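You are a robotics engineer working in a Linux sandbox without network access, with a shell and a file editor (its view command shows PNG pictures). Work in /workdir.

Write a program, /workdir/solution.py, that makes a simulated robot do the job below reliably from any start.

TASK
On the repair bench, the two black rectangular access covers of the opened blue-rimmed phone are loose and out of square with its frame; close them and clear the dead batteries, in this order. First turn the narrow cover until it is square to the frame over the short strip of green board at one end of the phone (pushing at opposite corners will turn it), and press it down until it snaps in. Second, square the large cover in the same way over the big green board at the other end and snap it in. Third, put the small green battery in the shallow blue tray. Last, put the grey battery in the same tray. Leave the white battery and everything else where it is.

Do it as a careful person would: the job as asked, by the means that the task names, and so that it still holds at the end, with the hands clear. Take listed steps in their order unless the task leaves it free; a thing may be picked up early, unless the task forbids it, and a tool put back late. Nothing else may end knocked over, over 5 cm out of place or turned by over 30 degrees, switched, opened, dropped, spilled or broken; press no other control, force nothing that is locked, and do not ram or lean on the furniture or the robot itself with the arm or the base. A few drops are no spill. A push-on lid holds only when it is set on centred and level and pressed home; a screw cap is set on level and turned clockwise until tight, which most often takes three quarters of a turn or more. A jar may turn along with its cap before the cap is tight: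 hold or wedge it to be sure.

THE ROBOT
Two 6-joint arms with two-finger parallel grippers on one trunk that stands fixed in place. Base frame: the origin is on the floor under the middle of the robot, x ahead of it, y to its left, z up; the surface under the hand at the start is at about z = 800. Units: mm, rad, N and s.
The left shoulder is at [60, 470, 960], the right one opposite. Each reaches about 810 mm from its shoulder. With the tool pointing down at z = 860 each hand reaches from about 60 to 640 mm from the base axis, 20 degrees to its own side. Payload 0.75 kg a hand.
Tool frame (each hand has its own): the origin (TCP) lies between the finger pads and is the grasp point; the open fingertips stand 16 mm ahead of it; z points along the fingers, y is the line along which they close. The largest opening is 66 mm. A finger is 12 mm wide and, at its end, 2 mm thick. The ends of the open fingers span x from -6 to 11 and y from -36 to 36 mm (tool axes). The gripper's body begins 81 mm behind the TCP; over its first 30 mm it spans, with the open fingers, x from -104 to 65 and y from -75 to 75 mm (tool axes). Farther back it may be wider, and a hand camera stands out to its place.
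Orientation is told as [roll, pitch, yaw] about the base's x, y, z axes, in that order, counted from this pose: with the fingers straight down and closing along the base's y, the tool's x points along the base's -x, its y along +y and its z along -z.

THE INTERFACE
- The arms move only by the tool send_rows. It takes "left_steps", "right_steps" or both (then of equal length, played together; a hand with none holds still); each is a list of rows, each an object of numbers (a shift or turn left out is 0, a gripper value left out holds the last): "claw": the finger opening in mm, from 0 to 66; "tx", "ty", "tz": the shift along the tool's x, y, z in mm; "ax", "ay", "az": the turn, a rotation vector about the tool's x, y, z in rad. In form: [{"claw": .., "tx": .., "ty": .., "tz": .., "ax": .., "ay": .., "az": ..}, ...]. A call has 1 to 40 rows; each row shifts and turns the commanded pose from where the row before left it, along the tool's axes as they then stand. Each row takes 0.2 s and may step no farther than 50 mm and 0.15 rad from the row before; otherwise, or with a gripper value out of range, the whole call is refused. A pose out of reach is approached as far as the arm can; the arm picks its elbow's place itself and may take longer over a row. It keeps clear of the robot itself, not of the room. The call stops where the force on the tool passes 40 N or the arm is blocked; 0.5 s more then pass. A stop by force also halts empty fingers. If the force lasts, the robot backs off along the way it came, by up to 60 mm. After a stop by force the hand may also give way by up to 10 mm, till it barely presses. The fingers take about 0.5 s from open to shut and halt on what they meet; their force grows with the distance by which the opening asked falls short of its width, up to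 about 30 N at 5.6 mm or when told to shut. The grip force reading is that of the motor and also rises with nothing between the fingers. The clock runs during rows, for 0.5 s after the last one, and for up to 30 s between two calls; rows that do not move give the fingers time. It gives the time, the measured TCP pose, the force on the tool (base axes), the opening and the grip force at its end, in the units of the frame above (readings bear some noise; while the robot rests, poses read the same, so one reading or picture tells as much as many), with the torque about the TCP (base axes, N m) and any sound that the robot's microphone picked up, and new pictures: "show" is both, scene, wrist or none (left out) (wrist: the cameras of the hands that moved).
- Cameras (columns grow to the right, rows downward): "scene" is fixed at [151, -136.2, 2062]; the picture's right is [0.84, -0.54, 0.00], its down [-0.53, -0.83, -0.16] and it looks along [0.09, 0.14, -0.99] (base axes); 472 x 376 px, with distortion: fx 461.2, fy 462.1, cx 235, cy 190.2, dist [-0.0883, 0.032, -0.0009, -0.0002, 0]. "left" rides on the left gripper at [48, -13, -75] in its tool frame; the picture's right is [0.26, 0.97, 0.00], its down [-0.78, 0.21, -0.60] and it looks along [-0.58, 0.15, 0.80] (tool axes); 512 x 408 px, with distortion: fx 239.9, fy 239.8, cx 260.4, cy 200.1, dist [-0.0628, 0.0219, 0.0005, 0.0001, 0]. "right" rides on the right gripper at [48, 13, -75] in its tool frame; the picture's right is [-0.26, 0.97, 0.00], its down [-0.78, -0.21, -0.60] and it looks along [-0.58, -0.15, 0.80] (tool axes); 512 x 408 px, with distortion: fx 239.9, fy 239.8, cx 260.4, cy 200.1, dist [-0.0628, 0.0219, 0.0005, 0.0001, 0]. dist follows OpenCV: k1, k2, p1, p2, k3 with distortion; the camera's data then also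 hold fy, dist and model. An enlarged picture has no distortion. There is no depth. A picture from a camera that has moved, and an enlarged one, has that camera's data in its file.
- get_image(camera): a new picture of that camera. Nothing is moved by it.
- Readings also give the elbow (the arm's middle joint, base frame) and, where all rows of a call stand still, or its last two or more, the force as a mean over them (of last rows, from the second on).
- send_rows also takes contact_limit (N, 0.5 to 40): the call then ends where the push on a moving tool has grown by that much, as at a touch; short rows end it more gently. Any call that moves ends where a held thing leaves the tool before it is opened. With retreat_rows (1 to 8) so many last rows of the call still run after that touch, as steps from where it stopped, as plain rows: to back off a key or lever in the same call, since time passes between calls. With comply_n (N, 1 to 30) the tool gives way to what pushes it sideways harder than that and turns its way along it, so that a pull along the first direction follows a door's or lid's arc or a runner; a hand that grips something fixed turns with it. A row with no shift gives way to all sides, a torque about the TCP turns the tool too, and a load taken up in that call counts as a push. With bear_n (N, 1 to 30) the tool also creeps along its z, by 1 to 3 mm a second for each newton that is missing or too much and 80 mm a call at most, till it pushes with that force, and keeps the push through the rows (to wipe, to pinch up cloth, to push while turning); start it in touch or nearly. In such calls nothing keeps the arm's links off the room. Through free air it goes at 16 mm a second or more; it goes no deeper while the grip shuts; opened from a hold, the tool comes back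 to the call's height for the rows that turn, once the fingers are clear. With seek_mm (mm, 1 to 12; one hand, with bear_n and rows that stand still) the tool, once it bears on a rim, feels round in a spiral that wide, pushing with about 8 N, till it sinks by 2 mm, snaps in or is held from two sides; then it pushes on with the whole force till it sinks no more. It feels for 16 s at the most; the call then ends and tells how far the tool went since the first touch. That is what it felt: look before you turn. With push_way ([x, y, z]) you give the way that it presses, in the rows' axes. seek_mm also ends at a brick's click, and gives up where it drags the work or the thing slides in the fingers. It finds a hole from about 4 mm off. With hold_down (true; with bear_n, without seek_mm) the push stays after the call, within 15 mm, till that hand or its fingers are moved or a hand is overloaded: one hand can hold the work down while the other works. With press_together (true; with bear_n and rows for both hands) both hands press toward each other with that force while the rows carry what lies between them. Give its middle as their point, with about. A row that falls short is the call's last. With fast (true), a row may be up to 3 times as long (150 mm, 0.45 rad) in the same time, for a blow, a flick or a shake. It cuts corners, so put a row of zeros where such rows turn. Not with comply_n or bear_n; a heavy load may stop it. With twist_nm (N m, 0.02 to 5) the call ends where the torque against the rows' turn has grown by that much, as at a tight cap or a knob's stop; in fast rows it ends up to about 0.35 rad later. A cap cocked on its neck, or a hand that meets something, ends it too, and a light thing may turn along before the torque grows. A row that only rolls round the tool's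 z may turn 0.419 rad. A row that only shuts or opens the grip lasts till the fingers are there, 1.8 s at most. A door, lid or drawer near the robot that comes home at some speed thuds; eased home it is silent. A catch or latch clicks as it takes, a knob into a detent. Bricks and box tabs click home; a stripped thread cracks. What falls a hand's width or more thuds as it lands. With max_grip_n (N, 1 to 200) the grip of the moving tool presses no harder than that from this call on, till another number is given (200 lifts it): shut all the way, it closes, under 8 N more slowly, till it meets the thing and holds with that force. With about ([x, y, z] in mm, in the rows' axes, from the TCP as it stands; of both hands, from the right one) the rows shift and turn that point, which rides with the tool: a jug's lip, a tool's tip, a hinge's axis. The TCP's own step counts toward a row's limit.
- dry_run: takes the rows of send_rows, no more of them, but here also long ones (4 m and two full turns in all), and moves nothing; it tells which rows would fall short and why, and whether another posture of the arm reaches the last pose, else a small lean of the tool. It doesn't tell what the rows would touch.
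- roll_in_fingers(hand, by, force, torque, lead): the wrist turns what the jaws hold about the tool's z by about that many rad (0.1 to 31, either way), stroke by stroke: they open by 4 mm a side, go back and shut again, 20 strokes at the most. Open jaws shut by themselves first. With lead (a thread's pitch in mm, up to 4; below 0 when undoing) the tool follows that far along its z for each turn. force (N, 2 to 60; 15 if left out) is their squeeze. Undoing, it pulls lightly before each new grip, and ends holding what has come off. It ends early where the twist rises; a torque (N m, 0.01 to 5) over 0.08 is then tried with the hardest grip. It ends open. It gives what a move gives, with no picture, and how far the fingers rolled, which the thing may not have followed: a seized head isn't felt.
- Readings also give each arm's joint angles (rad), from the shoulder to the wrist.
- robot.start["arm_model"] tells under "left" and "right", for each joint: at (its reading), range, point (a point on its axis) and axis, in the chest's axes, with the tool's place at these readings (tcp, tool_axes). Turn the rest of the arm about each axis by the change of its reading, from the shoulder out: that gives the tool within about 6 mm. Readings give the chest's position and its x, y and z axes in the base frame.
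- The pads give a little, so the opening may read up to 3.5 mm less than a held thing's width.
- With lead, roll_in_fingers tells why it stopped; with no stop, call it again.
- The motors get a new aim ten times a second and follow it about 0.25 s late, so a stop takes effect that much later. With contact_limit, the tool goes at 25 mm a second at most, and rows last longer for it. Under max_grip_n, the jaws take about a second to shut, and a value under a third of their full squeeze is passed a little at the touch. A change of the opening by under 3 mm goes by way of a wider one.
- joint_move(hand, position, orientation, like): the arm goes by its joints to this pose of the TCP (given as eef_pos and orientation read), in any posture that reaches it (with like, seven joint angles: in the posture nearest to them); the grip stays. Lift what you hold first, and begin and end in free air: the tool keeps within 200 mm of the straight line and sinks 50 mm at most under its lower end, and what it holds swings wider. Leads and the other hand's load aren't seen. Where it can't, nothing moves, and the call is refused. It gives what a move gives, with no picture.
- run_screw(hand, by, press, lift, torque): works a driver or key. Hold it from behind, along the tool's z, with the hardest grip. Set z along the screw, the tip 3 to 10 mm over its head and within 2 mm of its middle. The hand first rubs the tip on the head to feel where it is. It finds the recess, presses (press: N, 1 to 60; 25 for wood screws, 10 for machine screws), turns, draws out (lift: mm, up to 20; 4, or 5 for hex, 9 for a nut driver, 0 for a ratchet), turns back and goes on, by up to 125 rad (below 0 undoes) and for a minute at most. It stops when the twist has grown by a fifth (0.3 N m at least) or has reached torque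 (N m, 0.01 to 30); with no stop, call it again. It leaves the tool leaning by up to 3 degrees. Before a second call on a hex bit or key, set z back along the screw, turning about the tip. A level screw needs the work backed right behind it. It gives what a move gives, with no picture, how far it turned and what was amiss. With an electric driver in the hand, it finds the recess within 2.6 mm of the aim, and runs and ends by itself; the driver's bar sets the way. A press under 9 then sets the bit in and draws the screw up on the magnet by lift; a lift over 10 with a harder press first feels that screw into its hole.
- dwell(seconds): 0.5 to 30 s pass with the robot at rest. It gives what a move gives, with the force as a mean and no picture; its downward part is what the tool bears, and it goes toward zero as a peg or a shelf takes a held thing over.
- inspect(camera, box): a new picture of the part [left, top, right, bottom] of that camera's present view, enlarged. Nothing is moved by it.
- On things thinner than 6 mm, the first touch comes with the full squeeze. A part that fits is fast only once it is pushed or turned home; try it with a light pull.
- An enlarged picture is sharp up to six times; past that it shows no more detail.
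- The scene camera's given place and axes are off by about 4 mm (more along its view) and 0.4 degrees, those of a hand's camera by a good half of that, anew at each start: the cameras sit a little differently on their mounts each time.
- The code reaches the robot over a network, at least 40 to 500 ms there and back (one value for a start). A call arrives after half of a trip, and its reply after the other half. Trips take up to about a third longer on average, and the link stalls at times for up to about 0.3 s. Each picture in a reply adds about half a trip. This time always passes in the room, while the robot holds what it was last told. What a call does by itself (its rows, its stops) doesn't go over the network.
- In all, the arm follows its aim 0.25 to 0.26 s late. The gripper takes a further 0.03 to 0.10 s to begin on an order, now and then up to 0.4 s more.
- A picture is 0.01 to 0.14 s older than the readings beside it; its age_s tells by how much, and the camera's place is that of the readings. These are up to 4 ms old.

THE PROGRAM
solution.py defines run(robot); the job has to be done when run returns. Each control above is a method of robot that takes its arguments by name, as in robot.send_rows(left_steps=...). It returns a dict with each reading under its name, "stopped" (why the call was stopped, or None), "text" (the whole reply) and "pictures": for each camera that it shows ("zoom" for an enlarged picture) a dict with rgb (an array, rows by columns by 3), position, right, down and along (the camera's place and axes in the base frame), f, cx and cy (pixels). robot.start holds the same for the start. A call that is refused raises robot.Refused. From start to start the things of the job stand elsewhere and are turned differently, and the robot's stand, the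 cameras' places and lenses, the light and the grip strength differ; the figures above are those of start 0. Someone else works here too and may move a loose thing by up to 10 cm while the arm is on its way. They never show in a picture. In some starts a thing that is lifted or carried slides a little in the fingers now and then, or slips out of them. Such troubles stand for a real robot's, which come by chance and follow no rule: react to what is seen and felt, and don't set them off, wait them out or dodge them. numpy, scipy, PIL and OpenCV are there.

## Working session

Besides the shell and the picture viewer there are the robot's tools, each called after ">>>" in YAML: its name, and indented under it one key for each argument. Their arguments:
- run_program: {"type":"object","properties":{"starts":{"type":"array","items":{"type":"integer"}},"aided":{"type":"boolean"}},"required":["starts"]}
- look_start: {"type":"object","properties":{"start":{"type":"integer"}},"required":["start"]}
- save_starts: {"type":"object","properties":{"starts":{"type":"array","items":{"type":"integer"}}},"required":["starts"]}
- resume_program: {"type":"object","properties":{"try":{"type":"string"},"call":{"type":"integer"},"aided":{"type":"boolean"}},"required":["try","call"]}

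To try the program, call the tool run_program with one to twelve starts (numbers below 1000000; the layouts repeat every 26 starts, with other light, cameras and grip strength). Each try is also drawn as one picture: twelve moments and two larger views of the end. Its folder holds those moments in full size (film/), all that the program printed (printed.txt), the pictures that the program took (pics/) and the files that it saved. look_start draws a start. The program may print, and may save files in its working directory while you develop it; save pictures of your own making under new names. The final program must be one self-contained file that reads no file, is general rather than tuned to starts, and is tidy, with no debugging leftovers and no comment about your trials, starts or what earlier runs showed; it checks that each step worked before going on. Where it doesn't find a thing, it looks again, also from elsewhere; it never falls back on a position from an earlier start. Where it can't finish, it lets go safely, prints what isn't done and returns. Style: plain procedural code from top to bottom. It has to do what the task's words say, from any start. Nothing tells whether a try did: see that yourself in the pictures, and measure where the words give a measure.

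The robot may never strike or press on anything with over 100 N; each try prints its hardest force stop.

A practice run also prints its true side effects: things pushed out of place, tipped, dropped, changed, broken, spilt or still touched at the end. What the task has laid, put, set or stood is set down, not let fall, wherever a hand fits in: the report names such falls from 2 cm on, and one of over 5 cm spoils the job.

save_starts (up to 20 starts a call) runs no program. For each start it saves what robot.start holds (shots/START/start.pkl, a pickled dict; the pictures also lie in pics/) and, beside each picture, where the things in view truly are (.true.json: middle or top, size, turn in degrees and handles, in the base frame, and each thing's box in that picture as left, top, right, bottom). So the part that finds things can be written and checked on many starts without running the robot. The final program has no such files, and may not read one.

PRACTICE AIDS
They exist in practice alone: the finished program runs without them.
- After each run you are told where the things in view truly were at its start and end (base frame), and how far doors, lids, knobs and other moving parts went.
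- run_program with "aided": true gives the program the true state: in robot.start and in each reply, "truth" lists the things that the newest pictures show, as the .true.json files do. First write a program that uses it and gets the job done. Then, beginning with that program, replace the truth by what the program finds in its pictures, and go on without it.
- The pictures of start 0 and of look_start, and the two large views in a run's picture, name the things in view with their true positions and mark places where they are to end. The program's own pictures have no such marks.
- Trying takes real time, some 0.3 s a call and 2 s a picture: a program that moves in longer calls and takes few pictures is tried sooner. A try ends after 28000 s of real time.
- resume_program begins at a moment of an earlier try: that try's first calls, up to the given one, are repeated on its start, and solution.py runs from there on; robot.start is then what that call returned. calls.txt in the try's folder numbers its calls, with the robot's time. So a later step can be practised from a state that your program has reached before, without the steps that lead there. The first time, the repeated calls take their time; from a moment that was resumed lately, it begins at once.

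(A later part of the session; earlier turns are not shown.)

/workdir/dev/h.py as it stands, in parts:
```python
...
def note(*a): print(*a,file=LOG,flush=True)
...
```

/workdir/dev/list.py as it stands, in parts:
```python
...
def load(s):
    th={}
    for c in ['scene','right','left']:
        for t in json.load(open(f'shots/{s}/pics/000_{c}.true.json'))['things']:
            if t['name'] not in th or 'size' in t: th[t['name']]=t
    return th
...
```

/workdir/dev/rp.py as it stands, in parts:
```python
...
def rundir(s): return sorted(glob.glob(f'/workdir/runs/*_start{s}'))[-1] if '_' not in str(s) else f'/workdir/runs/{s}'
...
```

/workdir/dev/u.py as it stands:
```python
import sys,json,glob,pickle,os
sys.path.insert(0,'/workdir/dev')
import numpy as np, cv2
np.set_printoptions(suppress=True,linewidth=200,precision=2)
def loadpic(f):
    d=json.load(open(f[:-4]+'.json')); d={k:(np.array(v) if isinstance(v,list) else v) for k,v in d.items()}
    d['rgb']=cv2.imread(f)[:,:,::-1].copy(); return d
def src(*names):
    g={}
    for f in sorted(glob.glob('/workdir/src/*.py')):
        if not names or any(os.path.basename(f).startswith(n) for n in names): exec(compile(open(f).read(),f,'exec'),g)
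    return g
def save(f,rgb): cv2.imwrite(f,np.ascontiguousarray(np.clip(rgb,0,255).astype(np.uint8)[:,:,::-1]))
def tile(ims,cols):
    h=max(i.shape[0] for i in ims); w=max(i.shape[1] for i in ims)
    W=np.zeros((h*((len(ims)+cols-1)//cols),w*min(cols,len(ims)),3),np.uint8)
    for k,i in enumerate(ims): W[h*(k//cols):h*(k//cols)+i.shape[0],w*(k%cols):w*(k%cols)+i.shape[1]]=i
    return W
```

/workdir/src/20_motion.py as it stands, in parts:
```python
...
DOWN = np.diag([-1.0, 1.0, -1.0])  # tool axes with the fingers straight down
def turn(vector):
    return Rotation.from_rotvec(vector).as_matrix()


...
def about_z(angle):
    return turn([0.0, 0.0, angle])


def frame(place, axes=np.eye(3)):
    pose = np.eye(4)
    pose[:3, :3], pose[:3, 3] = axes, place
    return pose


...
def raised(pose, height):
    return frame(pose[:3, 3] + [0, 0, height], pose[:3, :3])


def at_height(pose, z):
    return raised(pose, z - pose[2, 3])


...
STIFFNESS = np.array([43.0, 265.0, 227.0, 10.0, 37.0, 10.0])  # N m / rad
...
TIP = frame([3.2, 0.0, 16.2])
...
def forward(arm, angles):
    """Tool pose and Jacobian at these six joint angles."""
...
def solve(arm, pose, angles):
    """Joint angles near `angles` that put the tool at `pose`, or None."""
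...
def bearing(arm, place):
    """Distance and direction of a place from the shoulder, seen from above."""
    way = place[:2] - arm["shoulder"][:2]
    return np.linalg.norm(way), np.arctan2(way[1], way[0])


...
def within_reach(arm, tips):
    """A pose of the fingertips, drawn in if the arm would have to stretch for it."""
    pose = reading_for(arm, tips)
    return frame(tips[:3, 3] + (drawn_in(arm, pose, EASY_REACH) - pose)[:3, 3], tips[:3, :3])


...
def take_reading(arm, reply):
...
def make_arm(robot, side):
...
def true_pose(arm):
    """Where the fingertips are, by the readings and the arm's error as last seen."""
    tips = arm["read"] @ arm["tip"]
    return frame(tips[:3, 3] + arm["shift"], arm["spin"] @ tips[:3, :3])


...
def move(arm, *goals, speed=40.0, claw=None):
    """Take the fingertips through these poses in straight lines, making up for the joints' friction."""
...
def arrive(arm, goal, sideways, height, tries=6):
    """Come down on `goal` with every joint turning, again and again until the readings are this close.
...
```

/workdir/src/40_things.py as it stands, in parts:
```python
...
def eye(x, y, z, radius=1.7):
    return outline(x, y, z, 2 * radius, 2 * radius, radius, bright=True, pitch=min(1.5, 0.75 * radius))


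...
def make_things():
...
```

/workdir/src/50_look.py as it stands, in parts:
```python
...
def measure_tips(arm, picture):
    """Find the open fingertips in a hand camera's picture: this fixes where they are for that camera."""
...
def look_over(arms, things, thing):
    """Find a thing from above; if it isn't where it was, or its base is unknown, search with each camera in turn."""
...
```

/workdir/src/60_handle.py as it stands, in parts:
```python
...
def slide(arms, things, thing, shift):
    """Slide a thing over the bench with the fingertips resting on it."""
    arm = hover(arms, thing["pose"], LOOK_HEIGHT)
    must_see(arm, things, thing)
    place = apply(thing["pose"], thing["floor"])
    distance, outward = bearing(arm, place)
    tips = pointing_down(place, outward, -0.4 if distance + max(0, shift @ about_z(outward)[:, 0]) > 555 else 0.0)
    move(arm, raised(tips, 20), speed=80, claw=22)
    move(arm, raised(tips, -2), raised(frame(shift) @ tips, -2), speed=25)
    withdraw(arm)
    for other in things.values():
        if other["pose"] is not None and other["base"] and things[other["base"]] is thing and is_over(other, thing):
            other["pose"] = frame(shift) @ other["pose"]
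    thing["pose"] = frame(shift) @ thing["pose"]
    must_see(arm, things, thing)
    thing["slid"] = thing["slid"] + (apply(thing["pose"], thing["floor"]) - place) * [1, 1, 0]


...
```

```bash
cd /workdir && cat > dev/lg <<'E'
#!/bin/bash
# usage: lg start [from_call to_call] -> newest log of that start
cat $(ls -d /workdir/runs/*_start$1 | tail -1)/log.txt | sed 's/  */ /g; s/\. / /g; s/\.\]/]/g; s/\[ /[/g; s/array//g; s/\.,/,/g; s/ -0 / 0 /g; s/ -0 / 0 /g; s/ 0 0 0 / 0 /; s/\/1\.00\//\/1\//g; s/stopped in row/row/; s/; the commanded.*//' | awk -v a=${2:-0} -v b=${3:-9999} '$1 ~ /^[0-9]+$/ {n=$1} n>=a && n<=b' | cut -c1-${W:-140} | sed ${E:-'s/.err.\[.*//'} | grep -v '^ STOP'
E
dev/lg 227 40 235
```

```text
 43 r z861.9 phone 0.83/0.84/0.08 [430.6 -91.2 800 0 0 -18.3]
 45 r z859.1 phone 0.88/0.65/0.10 large 0.94/1/0.00 rel [15.8 4.7 3.4 0 0 66 ] base [430.8 -91.5 -18.2]
plan right [0 0 0] [47.2 0 ] [601 585]
slide phone [-16.6 -16.94 0 ]
 47 r z860.1 phone 0.90/0.87/0.09 [432.3 -90 800 0 0 -18.2]
 52 r z861.4 phone 0.82/0.82/0.09 [424.8 -96.1 800 0 0 -18 ]
 54 r z859.1 phone 0.91/0.58/0.10 large 0.93/1/0.00 rel [15.8 4.5 3.4 0 0 66.1] base [425.3 -96.3 -17.9]
plan right [0 0 0] [47.2 0 ] [594 578]
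slide phone [-11.61 -11.87 0 ]
 56 r z859.9 phone 0.91/0.85/0.09 [426.6 -95 800 0 0 -18 ]
 61 r z862.0 phone 0.82/0.80/0.08 [421.8 -99.2 800 0 0 -17.8]
 63 r z860.1 phone 0.95/0.56/0.10 large 0.92/1/0.00 rel [15.7 4.2 3.4 0 0 66.2] base [422.1 -99.3 -17.7]
plan right [0 0 0] [47.2 0 ] [589 573]
slide phone [-8.07 -8.25 0 ]
 65 r z861.3 phone 0.90/0.86/0.10 [423.3 -98.2 800 0 0 -17.8]
 70 r z861.5 phone 0.82/0.80/0.08 [418.8 -101.6 800 0 0 -17.6]
 72 r z858.9 phone 1.00/0.52/0.10 large 0.89/1/0.00 rel [15.5 4 3.4 0 0 66.1] base [419.5 -101.7 -17.5]
!! SETBACK 72 cannot get at the large cover
== large cover 72 t 147.0
 74 r z859.1 phone 1.00/0.53/0.10 large 0.91/1/0.00 rel [15.5 4 3.4 0 0 66.1] base [419.4 -101.8 -17.5]
plan right [0 0 0] [47.2 0 ] [584 569]
 76 r z850.4 phone 0.99/0.32/0.12 large 0.82/1/0.00 rel [15.6 3.8 3.4 0 0 66.1] base [419.8 -101.4 -17.4]
 78 r z820.2 phone 1.00/0.28/0.12 large 0.84/1/0.00 rel [15.6 3.9 3.4 0 0 66.1] base [419.8 -102 -17.5]
 arrive x4 [-0.6 0.1 -0.9] z807.5
 87 r H z822.0 phone 1.00/0.32/0.25 large 0.89/1/0.00 rel [-3 -0.5 20.4 2.2 -0.2 0 ] base [421.3 -100.7 -17.4]
 arrive x4 [-0.1 -0.3 -0.3] z807.8
 92 r H z806.7 phone 1.00/0.39/0.25 large 0.91/1/0.00 rel [-0.2 -1.4 5 -0.2 -0.4 -0.1] base [421.9 -100 -17.4]
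 arrive x8 [-0.7 0 0.5] z807.8
 101 r H z808.6 phone 1.00/0.39/0.25 large 0.72/1/0.00 rel [-0.5 -1.9 7 0.3 -0.2 -0.4] base [422 -97.9 -17.1]
 arrive x8 [0.1 -0.7 -1.2] z807.8
 110 r H z806.5 phone 1.00/0.39/0.25 large 0.87/1/0.00 rel [0.5 -2.2 4.8 -0.1 0 0.3] base [422.5 -96.3 -17 ]
!! SETBACK 112 the right hand was stopped: row 6 (right hand): the held thing left the tool
== large cover 115 t 237.4
 117 r z862.6 phone 0.91/0.63/0.10 large 0.92/1/0.00 rel [0.5 -1.9 3.9 -2.9 -3.6 1.1] base [421.8 -96 -16.8]
plan right [0 0 180] [47.2 0 ] [572 573]
 119 r z854.9 phone 0.95/0.49/0.12 large 0.94/1/0.00 rel [1.1 -1.6 4.1 -3.8 -3.1 0.5] base [423.4 -101 -16.7]
 121 r z826.0 phone 0.97/0.57/0.12 large 0.94/1/0.00 rel [1.2 -1.7 4.1 -3.8 -3 0.3] base [423.4 -101 -16.7]
 arrive x4 [1 -0.2 2.3] z808.2
 130 r H z829.3 phone 0.88/0.35/0.13 large 0.95/1/0.00 rel [0.9 3.4 23.1 0.4 -0.1 0 ] base [421.4 -103.3 -16.2]
 arrive x4 [0.3 0 0.1] z810.5
 135 r H z810.5 (any phone 0.79/0.32/0.11) phone 0.80/0.32/0.12 large 0.82/1/0.00 rel [0.6 0.7 4.3 -0.1 -0.1 0.1] base [421.7 -103.8 -16.2] 
!! SETBACK 140 the right hand was stopped: row 8 (right hand): the held thing left the tool
== large cover 143 t 298.1
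 145 r z859.0 phone 1.00/0.59/0.09 large 0.85/1/0.00 rel [0 -0.2 0 0.5] base [420.2 -99.4 -16.8]
plan right [0 0 180] [47.2 0 ] [570 570]
 147 r z849.7 phone 0.95/0.35/0.13 large 0.92/1/0.00 rel [-0 0 0 -0] base [421.7 -103.7 -16.6]
 149 r z817.9 phone 0.85/0.53/0.12 large 0.93/1/0.00 rel [0 0 0 -0.2] base [421.9 -104 -16.6]
 arrive x2 [-0.3 0.4 0.1] z807.8
 press 6 152
 HEARD 153 snap
 156 r z863.9 phone 0.98/0.61/0.14 large 0.95/1/0.00 rel [0.1 -0.2 0 0 ] base [420.6 -103.5 -16.6]
== green battery 156 t 330.1
 159 l z865.8 green 1.00/1/0.06 [297.9 13.2 800 0 0 140.9]
plan left [0 0 180] [38.5 90 ] [522 504]
 161 l z845.2 green 1.00/1/0.05 [296.7 12.2 800 0 0 140.9]
 163 l z807.8 green 1.00/0.92/0.02 [295.8 12.2 800 0 0 140.9]
 arrive x4 [1.5 1.7 0.6] z800.5
 172 l H z821.5 tray 0.96/0.68/0.08 green 0.91/0.84/0.05 rel [-5.6 35.3 20.4 0.1 0.7 87.7] base [459.4 119.4 73.4]
 arrive x4 [-0.9 0.4 -2.1] z809.0
 177 l H z807.0 tray 0.95/0.64/0.08 green 0.99/0.85/0.05 rel [-0.4 39.8 5.8 0 -0.1 90.5] base [459.6 119.8 73.2]
 arrive x1 [-0.2 0.6 -1.4] z809.0
 179 l H z807.6 tray 0.95/0.65/0.07 green 0.99/0.84/0.06 rel [0.6 39 6.4 -0.3 -0.1 90.3] base [459.5 119.7 73.2]
 184 l z857.5 tray 0.98/0.78/0.06 green 1.00/1/0.06 rel [1 39.6 3.7 0 0 90 ] base [459.7 119.4 73.7]
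== grey battery 184 t 387.3
 186 l z859.0 grey 0.99/1/0.03 [344.2 292.4 800 0 0 139.6]
plan left [0 0 -90] [-22 90] [342 558]
 188 l z846.1 grey 1.00/1/0.02 [344.9 297.4 800 0 0 139.3]
 190 l z816.1 grey 0.99/1/0.03 [344.4 297.3 800 0 0 139.1]
 arrive x3 [-0 -0.6 0.5] z800.5
!! SETBACK 196 the left hand was stopped: row 6 (left hand): the held thing left the tool
== grey battery 199 t 416.1
 201 l z860.1 grey 1.00/1/0.03 [346.4 291.9 800 0 0 140.1]
plan left [0 0 -90] [-22 90] [345 560]
 203 l z847.7 grey 0.99/1/0.04 [346.4 296.8 800 0 0 140 ]
 205 l z814.4 grey 0.99/1/0.02 [345.9 296.3 800 0 0 139.7]
 arrive x1 [-0.1 -0.8 0.4] z800.5
!! SETBACK 210 the left hand was stopped: row 7 (left hand): the held thing left the tool
== grey battery 213 t 444.2
 215 l z867.6 grey 0.95/1/0.03 [371.3 259.4 800 0 0 143.3]
plan left [0 0 -90] [-22 90] [384 560]
 217 l z853.2 grey 1.00/1/0.06 [370.7 264 800 0 0 143.1]
 219 l z823.4 grey 1.00/1/0.04 [370.3 264 800 0 0 142.8]
 arrive x4 [2.1 -2 7.7] z800.5
 width 0.0 61.000000000000014
!! SETBACK 225 the grey battery is not in the fingers
== grey battery 228 t 475.2
 230 l z866.8 grey 0.93/1/0.02 [371.6 259.6 800 0 0 143.2]
plan left [0 0 -90] [-22 90] [383 559]
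 232 l z852.2 grey 1.00/1/0.05 [370.6 264.3 800 0 0 143 ]
 234 l z823.9 grey 1.00/1/0.04 [370.5 264.1 800 0 0 142.8]
 arrive x4 [1.7 -1.4 5.4] z800.5
 width 0.0 61.000000000000014
!! SETBACK 240 the grey battery is not in the fingers
== grey battery 243 t 506.3
```

```bash
cd /workdir && cat > dev/t2.py <<'E'
from rp import *
s=sys.argv[1]; rec=pickle.load(open(rundir(s)+'/rec.pkl','rb'))
class R: pass
r=R(); r.start=pickle.load(open('shots/0/start.pkl','rb'))
cmd={}
def rd(rep,side): return frame(rep[side+'_eef_pos'],Rotation.from_euler('xyz',rep[side+'_orientation']).as_matrix()@DOWN)
lo,hi=int(sys.argv[2]),int(sys.argv[3])
for i,(n,k,rep) in enumerate(rec,1):
    if n!='send_rows': continue
    side='left' if 'left_steps' in k else 'right'
    if lo<=i<=hi:
        rows=k[side+'_steps']; prev=last[side]
        c=prev
        tot=np.eye(4)
        for w in rows: tot=tot@frame([w['tx'],w['ty'],w['tz']],turn([w['ax'],w['ay'],w['az']]))
        print(i,side[0],len(rows),'cmd',(prev[:3,:3]@tot[:3,3]).round(1),'went',(rd(rep,side)-prev)[:3,3].round(1),'tip',(rd(rep,side)@TIP)[:3,3].round(1),'F',rep[side+'_contact_force'],'w',rep[side+'_grip_width'],rep[side+'_grip_force'],'t',rep['time_s'])
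        if rep['stopped']: print(rep['text'][:700])
    last={x:rd(rep,x) for x in ('left','right')}
E
python3 dev/t2.py 227 48 51; python3 dev/t2.py 227 207 213
```

```text
48 r 13 cmd [  0.4   2.5 -55.8] went [  1.4   4.  -37.2] tip [433.8 -92.7 821.6] F [-16.8, -16.0, 1.3] w 21.9 0.0 t 104.3
49 r 12 cmd [-17.6 -15.9  -5.1] went [-15.9 -17.2 -19.5] tip [ 418.  -110.   802.1] F [17.7, 17.3, -2.0] w 21.9 0.0 t 107.5
50 r 4 cmd [ 4.3  4.1 26. ] went [ 0.2  0.6 19. ] tip [ 418.3 -109.5  821.1] F [0.5, -0.2, -7.2] w 21.9 0.0 t 109.1
51 r 2 cmd [ 0.6 -1.  38.5] went [ 0.4  0.5 39.1] tip [ 418.7 -108.8  860.2] F [4.1, 5.2, -6.4] w 66.2 0.1 t 110.8
207 l 9 cmd [ -1.   -1.2 -14.1] went [ -0.5  -0.5 -12.9] tip [343.2 293.2 799.5] F [2.8, -1.0, 6.4] w 66.2 0.1 t 433.1
208 l 4 cmd [0. 0. 0.] went [ 0.2  0.  -0.2] tip [343.4 293.2 799.3] F [1.3, 0.7, 7.5] w 60.0 20.5 t 435.0
209 l 6 cmd [ 8.2 -5.9 38.3] went [ 0.4 -2.7 22.9] tip [343.8 290.5 822.2] F [0.7, -0.6, -10.1] w 60.0 19.6 t 437.0
210 l 17 cmd [ 128.6 -179.5  -19.4] went [ 27.8 -36.7  -7.5] tip [371.6 253.9 814.7] F [11.3, -9.4, -5.8] w 0.0 15.5 t 439.2
time_s: 439.2
left_eef_pos: [373.4, 255.6, 831.0]
left_orientation: [0.026, -0.046, 0.942]
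left_contact_force: [11.3, -9.4, -5.8]
left_moment: [0.15, 0.29, 0.09]
left_grip_width: 0.0
left_grip_force: 15.5
left_joint angles: [0.623, 0.335, 0.0, 1.934, -0.056, 0.899, 1.602]
left_elbow: [186.9, 379.0, 1222.2]
right_eef_pos: [342.6, -425.4, 1048.2]
right_orientation: [-0.014, -0.012, -0.016]
right_contact_force: [0.4, -0.3, 0.1]
right_moment: [0.03, 0.06, 0.02]
right_grip_width: 65.9
right_grip_force: 0.0
right_joint angles: [0.168, -0.246, 0.0, 1.874, -0.016, 1.504, 0.183]
right_elbow: [44.8, -468.2, 1266.2]
left joints allow a turn about the tool's z of: [4.538, -1.396]
chest position: [-0.1, 
211 l 4 cmd [0. 0. 0.] went [ 0.4  0.  -0.2] tip [372.1 253.8 814.5] F [11.0, -9.3, -4.3] w 6.3 0.0 t 441.0
212 l 4 cmd [ 5.1 -4.2 31.5] went [ 2.5 -1.1 28.2] tip [374.9 252.3 842.7] F [0.5, -0.6, -9.4] w 6.3 0.0 t 442.5
213 l 2 cmd [-0.8  0.4 26.2] went [ 0.3  0.2 28.1] tip [375.2 252.5 870.8] F [0.8, -1.0, -9.6] w 65.9 0.1 t 444.2
```

```bash
cd /workdir && cat > dev/t3.py <<'E'
from rp import *
class R: pass
for s in sys.argv[1:]:
    rec=pickle.load(open(rundir(s)+'/rec.pkl','rb')); D={'left':[],'right':[]}
    S={}
    for k,b in pickle.load(open(rundir(s)+'/seen.pkl','rb')):
        arm,_,_=pickle.loads(b); side=arm['side']
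        if any(r[2].get('stopped') and side+'_steps' in r[1] for r in rec[:k]): continue
        rep=[r for n,kk,r in rec[:k] if n=='send_rows'][-1]
        J=forward(arm,arm['angles'])[1]; tau=J[:3].T@np.array(rep[side+'_contact_force'])/1000+J[3:].T@np.array(rep[side+'_moment'])
        D[side].append(np.r_[arm['aim']-arm['angles'],tau])
    for side,d in D.items():
        d=np.array(d)
        if len(d)<6: continue
        k=-(d[:,6:]**2).sum(0)/(d[:,:6]*d[:,6:]).sum(0); e=(d[:,:6]+d[:,6:]/STIFFNESS)*1000
        print(s,side[0],len(d),'K',k.round(),'bias',e.mean(0).round(1),'std',e.std(0).round(1))
E
python3 dev/t3.py 208 210 219 223 227 228 8 23 | sed 's/  */ /g'
```

```text
208 l 15 K [ 397. 534. 599. 114. -1028. 16.] bias [-4.1 -5.9 0.7 -1.9 2.7 -5.9] std [10.4 23.5 15.3 24. 97.7 4.5]
208 r 17 K [ 198. 252. 831. -226. 11901. 9.] bias [-1. 0. 4.2 -4.9 1.8 6.2] std [ 5.1 15.8 13.2 11.6 61.9 5.1]
210 r 18 K [ 178. 276. 584. 23. -843. 24.] bias [ 2.2 -0.1 1.7 -4.1 2.6 7.2] std [ 5.3 15.9 11.7 11.1 64.7 4.5]
219 l 15 K [ 7015. 305. 687. -164. -1577. 17.] bias [ 4. -7.7 8.2 -3.1 3.3 0.7] std [18.4 18.6 14.7 32.5 82.7 6.2]
219 r 35 K [ 501. 380. 863. 108. -28549. 10.] bias [ 2.4 -3.2 13.3 -3.9 20.3 5.7] std [ 7.4 20.6 12. 11.1 85.8 5.3]
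223 l 9 K [127. 342. 755. 54. 883. -8.] bias [-1.2 7.6 9.7 1.9 35.6 -4.9] std [ 6.3 12.9 10.5 15.7 58.9 6.2]
223 r 38 K [ 228. 710. 604. -244. -1291. 11.] bias [ -2. -11.2 6.3 -10.2 -9.8 5.1] std [ 8.4 22.3 16.1 15.7 100.9 5.1]
227 l 10 K [ 101. 177. 375. -74. -892. 8.] bias [-0.6 -5.5 2.3 14.9 11.4 -8. ] std [ 5.4 14.3 5.6 16.7 50.8 5.6]
227 r 28 K [ 180. 36994. 439. -117. -943. 62.] bias [-1. 1.6 -7.6 -8.2 6. 3.5] std [ 7.5 24.3 13.4 12.9 106.7 5.3]
228 r 37 K [ 508. 968. 816. 46. -1912. 12.] bias [ 0.4 -2.9 0.6 -1.2 8.9 5.2] std [ 13.1 21.1 18.9 15.1 102.6 5. ]
8 l 12 K [2071. 430. 452. -80. -851. -41.] bias [ 8.9 -14.2 2.5 -23.6 -32.2 2.8] std [22.5 22. 14.1 34.7 94.1 8.7]
8 r 14 K [1085. 462. 306. 966. -427. 11.] bias [-5.5 -7.9 0.5 -9. -2.2 -2.9] std [29.2 22.5 10.5 62.3 94. 7.7]
```

```bash
cd /workdir && python3 - <<'E'
def sub(f,a,b):
    s=open(f).read(); assert s.count(a)==1,(f,a,s.count(a)); open(f,'w').write(s.replace(a,b))
sub('src/60_handle.py','''    move(arm, raised(tips, -2), raised(frame(shift) @ tips, -2), speed=25)
''','''    move(arm, raised(tips, -4), speed=25)
    move(arm, raised(frame(shift) @ tips, -4), speed=25)
''')
E
cat > dev/x.py <<'E'
def _run(robot):
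    arms, things = [make_arm(robot, side) for side in ("right", "left")], make_things()
    for arm in arms: measure_tips(arm, robot.start["pictures"][arm["side"]])
    look_over(arms,things,things['narrow']); arm=arms[0]
    goal=within_reach(arm,at_height(true_pose(arm),850))
    for k in range(3): arrive(arm,goal,0.1,0.1,tries=1)
    for k in range(2):
        arm['command']=raised(arm['command'],-8); arm['aim']=solve(arm,arm['command'],arm['aim']); arrive(arm,goal,0.1,0.1,tries=1)
        rep=robot.last; s=arm['side']; before=arm['read']
        r=robot.joint_move(hand=s,position=rep[s+'_eef_pos'],orientation=rep[s+'_orientation'],like=rep[s+'_joint angles'])
        take_reading(arm,r); note('jm',r['time_s']-rep['time_s'],(arm['read']-before)[:3,3],r['text'][-200:])
        arm['command']=before; arm['aim']=solve(arm,before,arm['angles'])
        for k in range(2): arrive(arm,goal,0.1,0.1,tries=1)
    ph=things['phone']
    for d in (-30,30,-15):
        way=about_z(bearing(arm,ph['pose'][:3,3])[1])[:,0]
        slide(arms,things,ph,way*d); note('slid',ph['slid'])
E
dev/mk dev/x.py
```

```text
(no output)
```

>>> run_program:
  starts: [19]
  aided: true

```text
start 19: the program ran to its end; ended at 81 s after 41 calls; force stops 0; side effects: none; picture: runs/024_start19/film.png
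truly, at the start (base frame, mm): blue opened phone middle [442.0, -73.0, 804.0], turned -18.0 degrees; old green battery middle [291.0, 15.0, 802.0], turned 139.0 degrees; shallow blue tray middle [454.0, 120.0, 806.0], turned -109.0 degrees; worn grey battery middle [340.0, 294.0, 802.0], turned 138.0 degrees; speaker cover middle [427.0, -120.0, 806.0], turned -53.0 degrees; board cover middle [475.0, -27.0, 809.0], turned 47.0 degrees; long tweezers middle [639.0, -103.0, 807.0], turned -88.0 degrees; brass precision screwdriver middle [635.0, -79.0, 809.0], turned -94.0 degrees; new white battery middle [600.0, -220.0, 806.0], turned -90.0 degrees; work board middle [665.0, -50.0, 802.0], turned -90.0 degrees; full glue tube middle [648.0, -155.0, 812.0], turned -90.0 degrees; blue back cover middle [645.0, 100.0, 805.0], turned -93.0 degrees; board brush middle [620.0, 355.0, 807.0], turned -90.0 degrees; replacement display middle [640.0, -315.0, 801.0], turned -90.0 degrees; orange opening pick middle [749.0, -107.0, 804.0], turned -70.0 degrees
truly, at the end (base frame, mm): blue opened phone middle [447.0, -71.0, 804.0], turned -19.0 degrees; old green battery middle [291.0, 15.0, 802.0], turned 139.0 degrees; shallow blue tray middle [454.0, 120.0, 806.0], turned -109.0 degrees; worn grey battery middle [340.0, 294.0, 802.0], turned 138.0 degrees; speaker cover middle [433.0, -117.0, 805.0], turned -54.0 degrees; board cover middle [480.0, -25.0, 809.0], turned 47.0 degrees; long tweezers middle [639.0, -103.0, 807.0], turned -88.0 degrees; brass precision screwdriver middle [635.0, -79.0, 809.0], turned -94.0 degrees; new white battery middle [600.0, -220.0, 806.0], turned -90.0 degrees; full glue tube middle [648.0, -155.0, 812.0], turned -90.0 degrees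; work board middle [665.0, -50.0, 802.0], turned -90.0 degrees; blue back cover middle [645.0, 100.0, 805.0], turned -93.0 degrees; orange opening pick middle [749.0, -107.0, 804.0], turned -70.0 degrees; replacement display middle [640.0, -315.0, 801.0], turned -90.0 degrees; rubber band middle [760.0, -55.0, 805.0]; screw dish middle [745.0, -210.0, 810.0], turned -90.0 degrees
truly, parts that move: tool drawer slides from 0 (shut) to 340 (open) mm: 0 at the start, 0 to 0 on the way, 0 at the end
```

```bash
cd /workdir && W=260 dev/lg 19
```

```text
tips right [3.9 -2 16.9]
tips left [0.2 0.7 19.5]
survey 3 (any phone 0.79/1/0.21) (any tray 0.91/1/0.03) (any green 0.95/1/0.35) (any grey 0.97/1/0.23) [([449.8, -71.3, -18.3]), ([298.7, 17.8, 138.7]), ([347.9, 297.3, 137.7]), ([462 , 122.4, 71.2])]
 5 r z860.8 phone 0.89/0.86/0.08 narro 1.00/0.93/0.00 large 0.96/0.66/0.00 rel [0.7 17.3 0 -34.4] base [442.4 -82 -18.8]
 arrive x1 [0.5 -0.1 -1 ] z850.0
 arrive x1 [-0.5 -0.3 1.3] z850.0
 arrive x1 [0.7 0.4 1 ] z850.0
 arrive x1 [-0.3 -1.4 5.9] z850.0
jm 0.9000000000000021 [-0.8 -0.1 -3.7] ht_joint angles: [0.787, 0.833, 0.0, 0.906, 0.007, 1.417, 1.103]
right_elbow: [247.3, -282.5, 1117.4]
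chest position: [-0.2, 0.1, 960.0]
chest axes: [[1.0, 0.0, 0.0], [0.0, 1.0, 0.0], [0.0, 0.0, 1.0]]
 arrive x1 [-2.9 -3.7 -13 ] z850.0
 arrive x1 [-3.4 -3.6 -13.4] z850.0
 arrive x1 [-2.5 -2.4 -3.8] z850.0
jm 0.7999999999999972 [-1 -0.9 -3.9] ght_joint angles: [0.789, 0.85, 0.0, 0.909, 0.003, 1.419, 1.103]
right_elbow: [244.8, -282.1, 1111.7]
chest position: [-0.2, 0.1, 960.0]
chest axes: [[1.0, 0.0, 0.0], [0.0, 1.0, 0.0], [0.0, 0.0, 1.0]]
 arrive x1 [-3.3 -3.6 -13.3] z850.0
 arrive x1 [-1.9 -2 -9.5] z850.0
slide phone [-21.07 -21.36 0 ]
 19 r z846.3 phone 0.92/0.84/0.07 [441.7 -82.4 800 0 0 -18.9]
 25 r z849.4 phone 0.83/0.83/0.08 [430.7 -96.8 800 0 0 -18.9]
slid [-11 -14.48 0 ]
slide phone [21.15 21.27 0 ]
 27 r z852.2 phone 0.91/0.86/0.07 [428.5 -97.2 800 0 0 -18.9]
 33 r z848.4 phone 0.84/0.83/0.08 [454.6 -74.2 800 0 0 -19.1]
slid [15.1 8.5 0 ]
slide phone [-10.6 -10.62 0 ]
 35 r z849.1 phone 0.92/0.85/0.07 [452.3 -74.5 800 0 0 -19.2]
 41 r z847.1 phone 0.83/0.80/0.08 [450.1 -79.9 800 0 0 -19.1]
slid [12.89 3.05 0 ]
END calls 41 t 81.0 cpu 11
```

```bash
cd /workdir && dev/lg 223 150 200; echo; dev/lg 228 50 135
```

```text
 155 l H z821.8 tray 1.00/0.25/0.09 green 0.95/0.85/0.06 rel [0.4 -38.8 22.1 -0.2 0 -89.8] base [381.3 73.4 -22.5]
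 arrive x2 [-0.2 0 0.5] z807.9
 158 l H z808.3 tray 1.00/0.36/0.08 green 0.71/0.85/0.06 rel [-0 -38.7 8.7 -0.2 0.4 -89.4] base [381 73.4 -22.6]
 163 l z858.7 tray 0.97/0.48/0.06 green 1.00/1/0.06 rel [0.2 -39.1 3.7 0 0 -89.7] base [380.7 72.8 -22.3]
== grey battery 163 t 288.1
 165 l z859.3 grey 1.00/1/0.04 [483.4 218.3 800 0 0 -166.7]
plan left [0 0 90] [23.5 180 ] [497 505]
 167 l z844.4 grey 1.00/1/0.03 [484.9 218.1 800 0 0 -167.1]
 169 l z814.3 grey 1.00/1/0.03 [484.8 218.6 800 0 0 -167 ]
 arrive x4 [-0.2 -0.5 1 ] z800.5
!! SETBACK 177 the left hand was stopped: row 13 (left hand): the held thing left the tool
== grey battery 181 t 325.0
 183 l z861.3 tray 0.98/0.57/0.07 grey 0.99/1/0.06 rel [6.1 28.9 8.1 -5.8 -0.2 -179.3] base [378.6 74.3 -22.4]
slide phone [25.7 16.8 0 ]
 186 r z861.4 phone 0.99/0.87/0.17 [468.8 -151.7 800 0 0 -40 ]
 191 r z858.2 phone 1.00/0.73/0.16 [480.9 -140.9 800 0 0 -40.9]
END calls 192 t 348.4 cpu 31

 50 r z857.3 phone 0.91/0.86/0.11 [453.9 -120.6 800 0 0 -12.9]
 55 r z859.0 phone 0.81/0.79/0.09 [451.9 -125.7 800 0 0 -12.9]
 57 r z861.0 phone 1.00/0.50/0.11 large 0.95/1/0.00 rel [15.7 5.6 3.4 0 0 66.1] base [450.1 -126 -12.4]
plan right [0 0 0] [47.2 0 ] [584 566]
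 59 r z851.3 phone 1.00/0.29/0.13 large 0.85/1/0.00 rel [15.7 5.5 3.4 0 0 66 ] base [450.2 -124.9 -12 ]
 61 r z820.5 phone 0.97/0.26/0.13 large 0.84/1/0.00 rel [15.7 5.6 3.4 0 0 66 ] base [450.2 -125.5 -12.3]
 arrive x4 [0.9 0.5 -1.5] z807.5
 70 r H z814.9 phone 0.97/0.37/0.25 large 0.87/1/0.00 rel [-2.2 -4 13.7 -0.4 0.6 0.3] base [450.6 -121.8 -12.7]
 arrive x5 [0.2 -0.3 0 ] z807.8
 76 r H z808.0 phone 1.00/0.38/0.25 large 0.92/1/0.00 rel [0.2 0.1 6.8 -0.2 -0.1 -0.1] base [450.7 -121.7 -12.7]
 81 r z852.2 phone 1.00/0.54/0.10 large 0.76/1/0.00 rel [0.2 -3.5 0 1 ] base [451.5 -117.6 -12.3]
 83 r z820.2 phone 1.00/0.59/0.11 large 0.70/1/0.00 rel [0.3 -3.4 0 1.6] base [451.9 -118 -12.6]
!! SETBACK 83 the large cover does not lie in its seat
== large cover 85 t 178.4
 87 r z855.0 phone 1.00/0.53/0.10 large 0.75/1/0.00 rel [0.2 -3.3 0 1 ] base [452 -117.8 -12.4]
plan right [0 0 180] [47.2 0 ] [565 568]
 89 r z859.2 phone 0.96/0.38/0.15 large 0.92/1/0.00 rel [-0.3 -3.3 0 -0.4] base [458.3 -122.4 -12 ]
 91 r z823.8 phone 0.86/0.48/0.14 large 0.82/1/0.00 rel [-0.2 -3.1 0 -0.7] base [458.5 -122.6 -12.3]
 arrive x1 [-0.1 0 -0.7] z807.5
 97 r H z827.7 (any phone 0.81/0.18/0.25) phone 0.75/0.30/0.14 large 0.73/1/0.00 rel [0.8 4.1 21.2 0 0.1 0.2] base [457 -125 -12.5]
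 arrive x2 [0.3 0.2 0.5] z810.7
 100 r H z815.6 (any phone -) phone 0.79/0.33/0.14 large 0.75/1/0.00 rel [-0.2 -2.7 9.2 -0.5 -0.8 0.1] base [458.2 -122.2 -12.6]
 arrive x8 [0.3 0.1 1.1] z810.7
 109 r H z814.1 phone 0.86/0.36/0.13 large 0.99/1/0.00 rel [1 -4.4 10.8 0 -0.4 -0.3] base [459.1 -117.8 -12.2]
 arrive x8 [-0.2 1.5 2.8] z807.8
 118 r H z803.5 (any phone 0.81/0.34/0.25) phone 0.76/0.32/0.13 large 0.69/1/0.00 rel [-0.5 6.2 0.2 0.1 -0.9 -1.1] base [458.2 -122.6 -10.7]
 arrive x8 [-1 -0.2 -3.1] z807.8
 127 r H z804.6 (any phone 0.85/0.24/0.25) phone 0.74/0.32/0.14 large 0.65/1/0.00 rel [-2.6 -2.1 1.3 0.1 0.1 -0.9] base [459.4 -121 -10.7] e
 arrive x2 [-0.3 0.1 -0.3] z807.8
 130 r H z808.1 phone 0.87/0.29/0.15 large 0.65/1/0.00 rel [0.1 1.6 4.8 -0.2 -0.4 0.2] base [458.9 -122.4 -10.7]
 arrive x3 [-0.3 0.2 -0.7] z807.8
 134 r H z807.6 phone 0.86/0.29/0.15 large 0.80/1/0.00 rel [0.3 0.9 4.3 -0.2 -1 0.9] base [458.3 -123.1 -10.8]
 arrive x2 [0 0.1 -0.6] z807.8
```

```bash
cd /workdir && python3 dev/rp.py 228:83 228:100 228:109 228:127 | tail -1
```

```text
228:127 True
```

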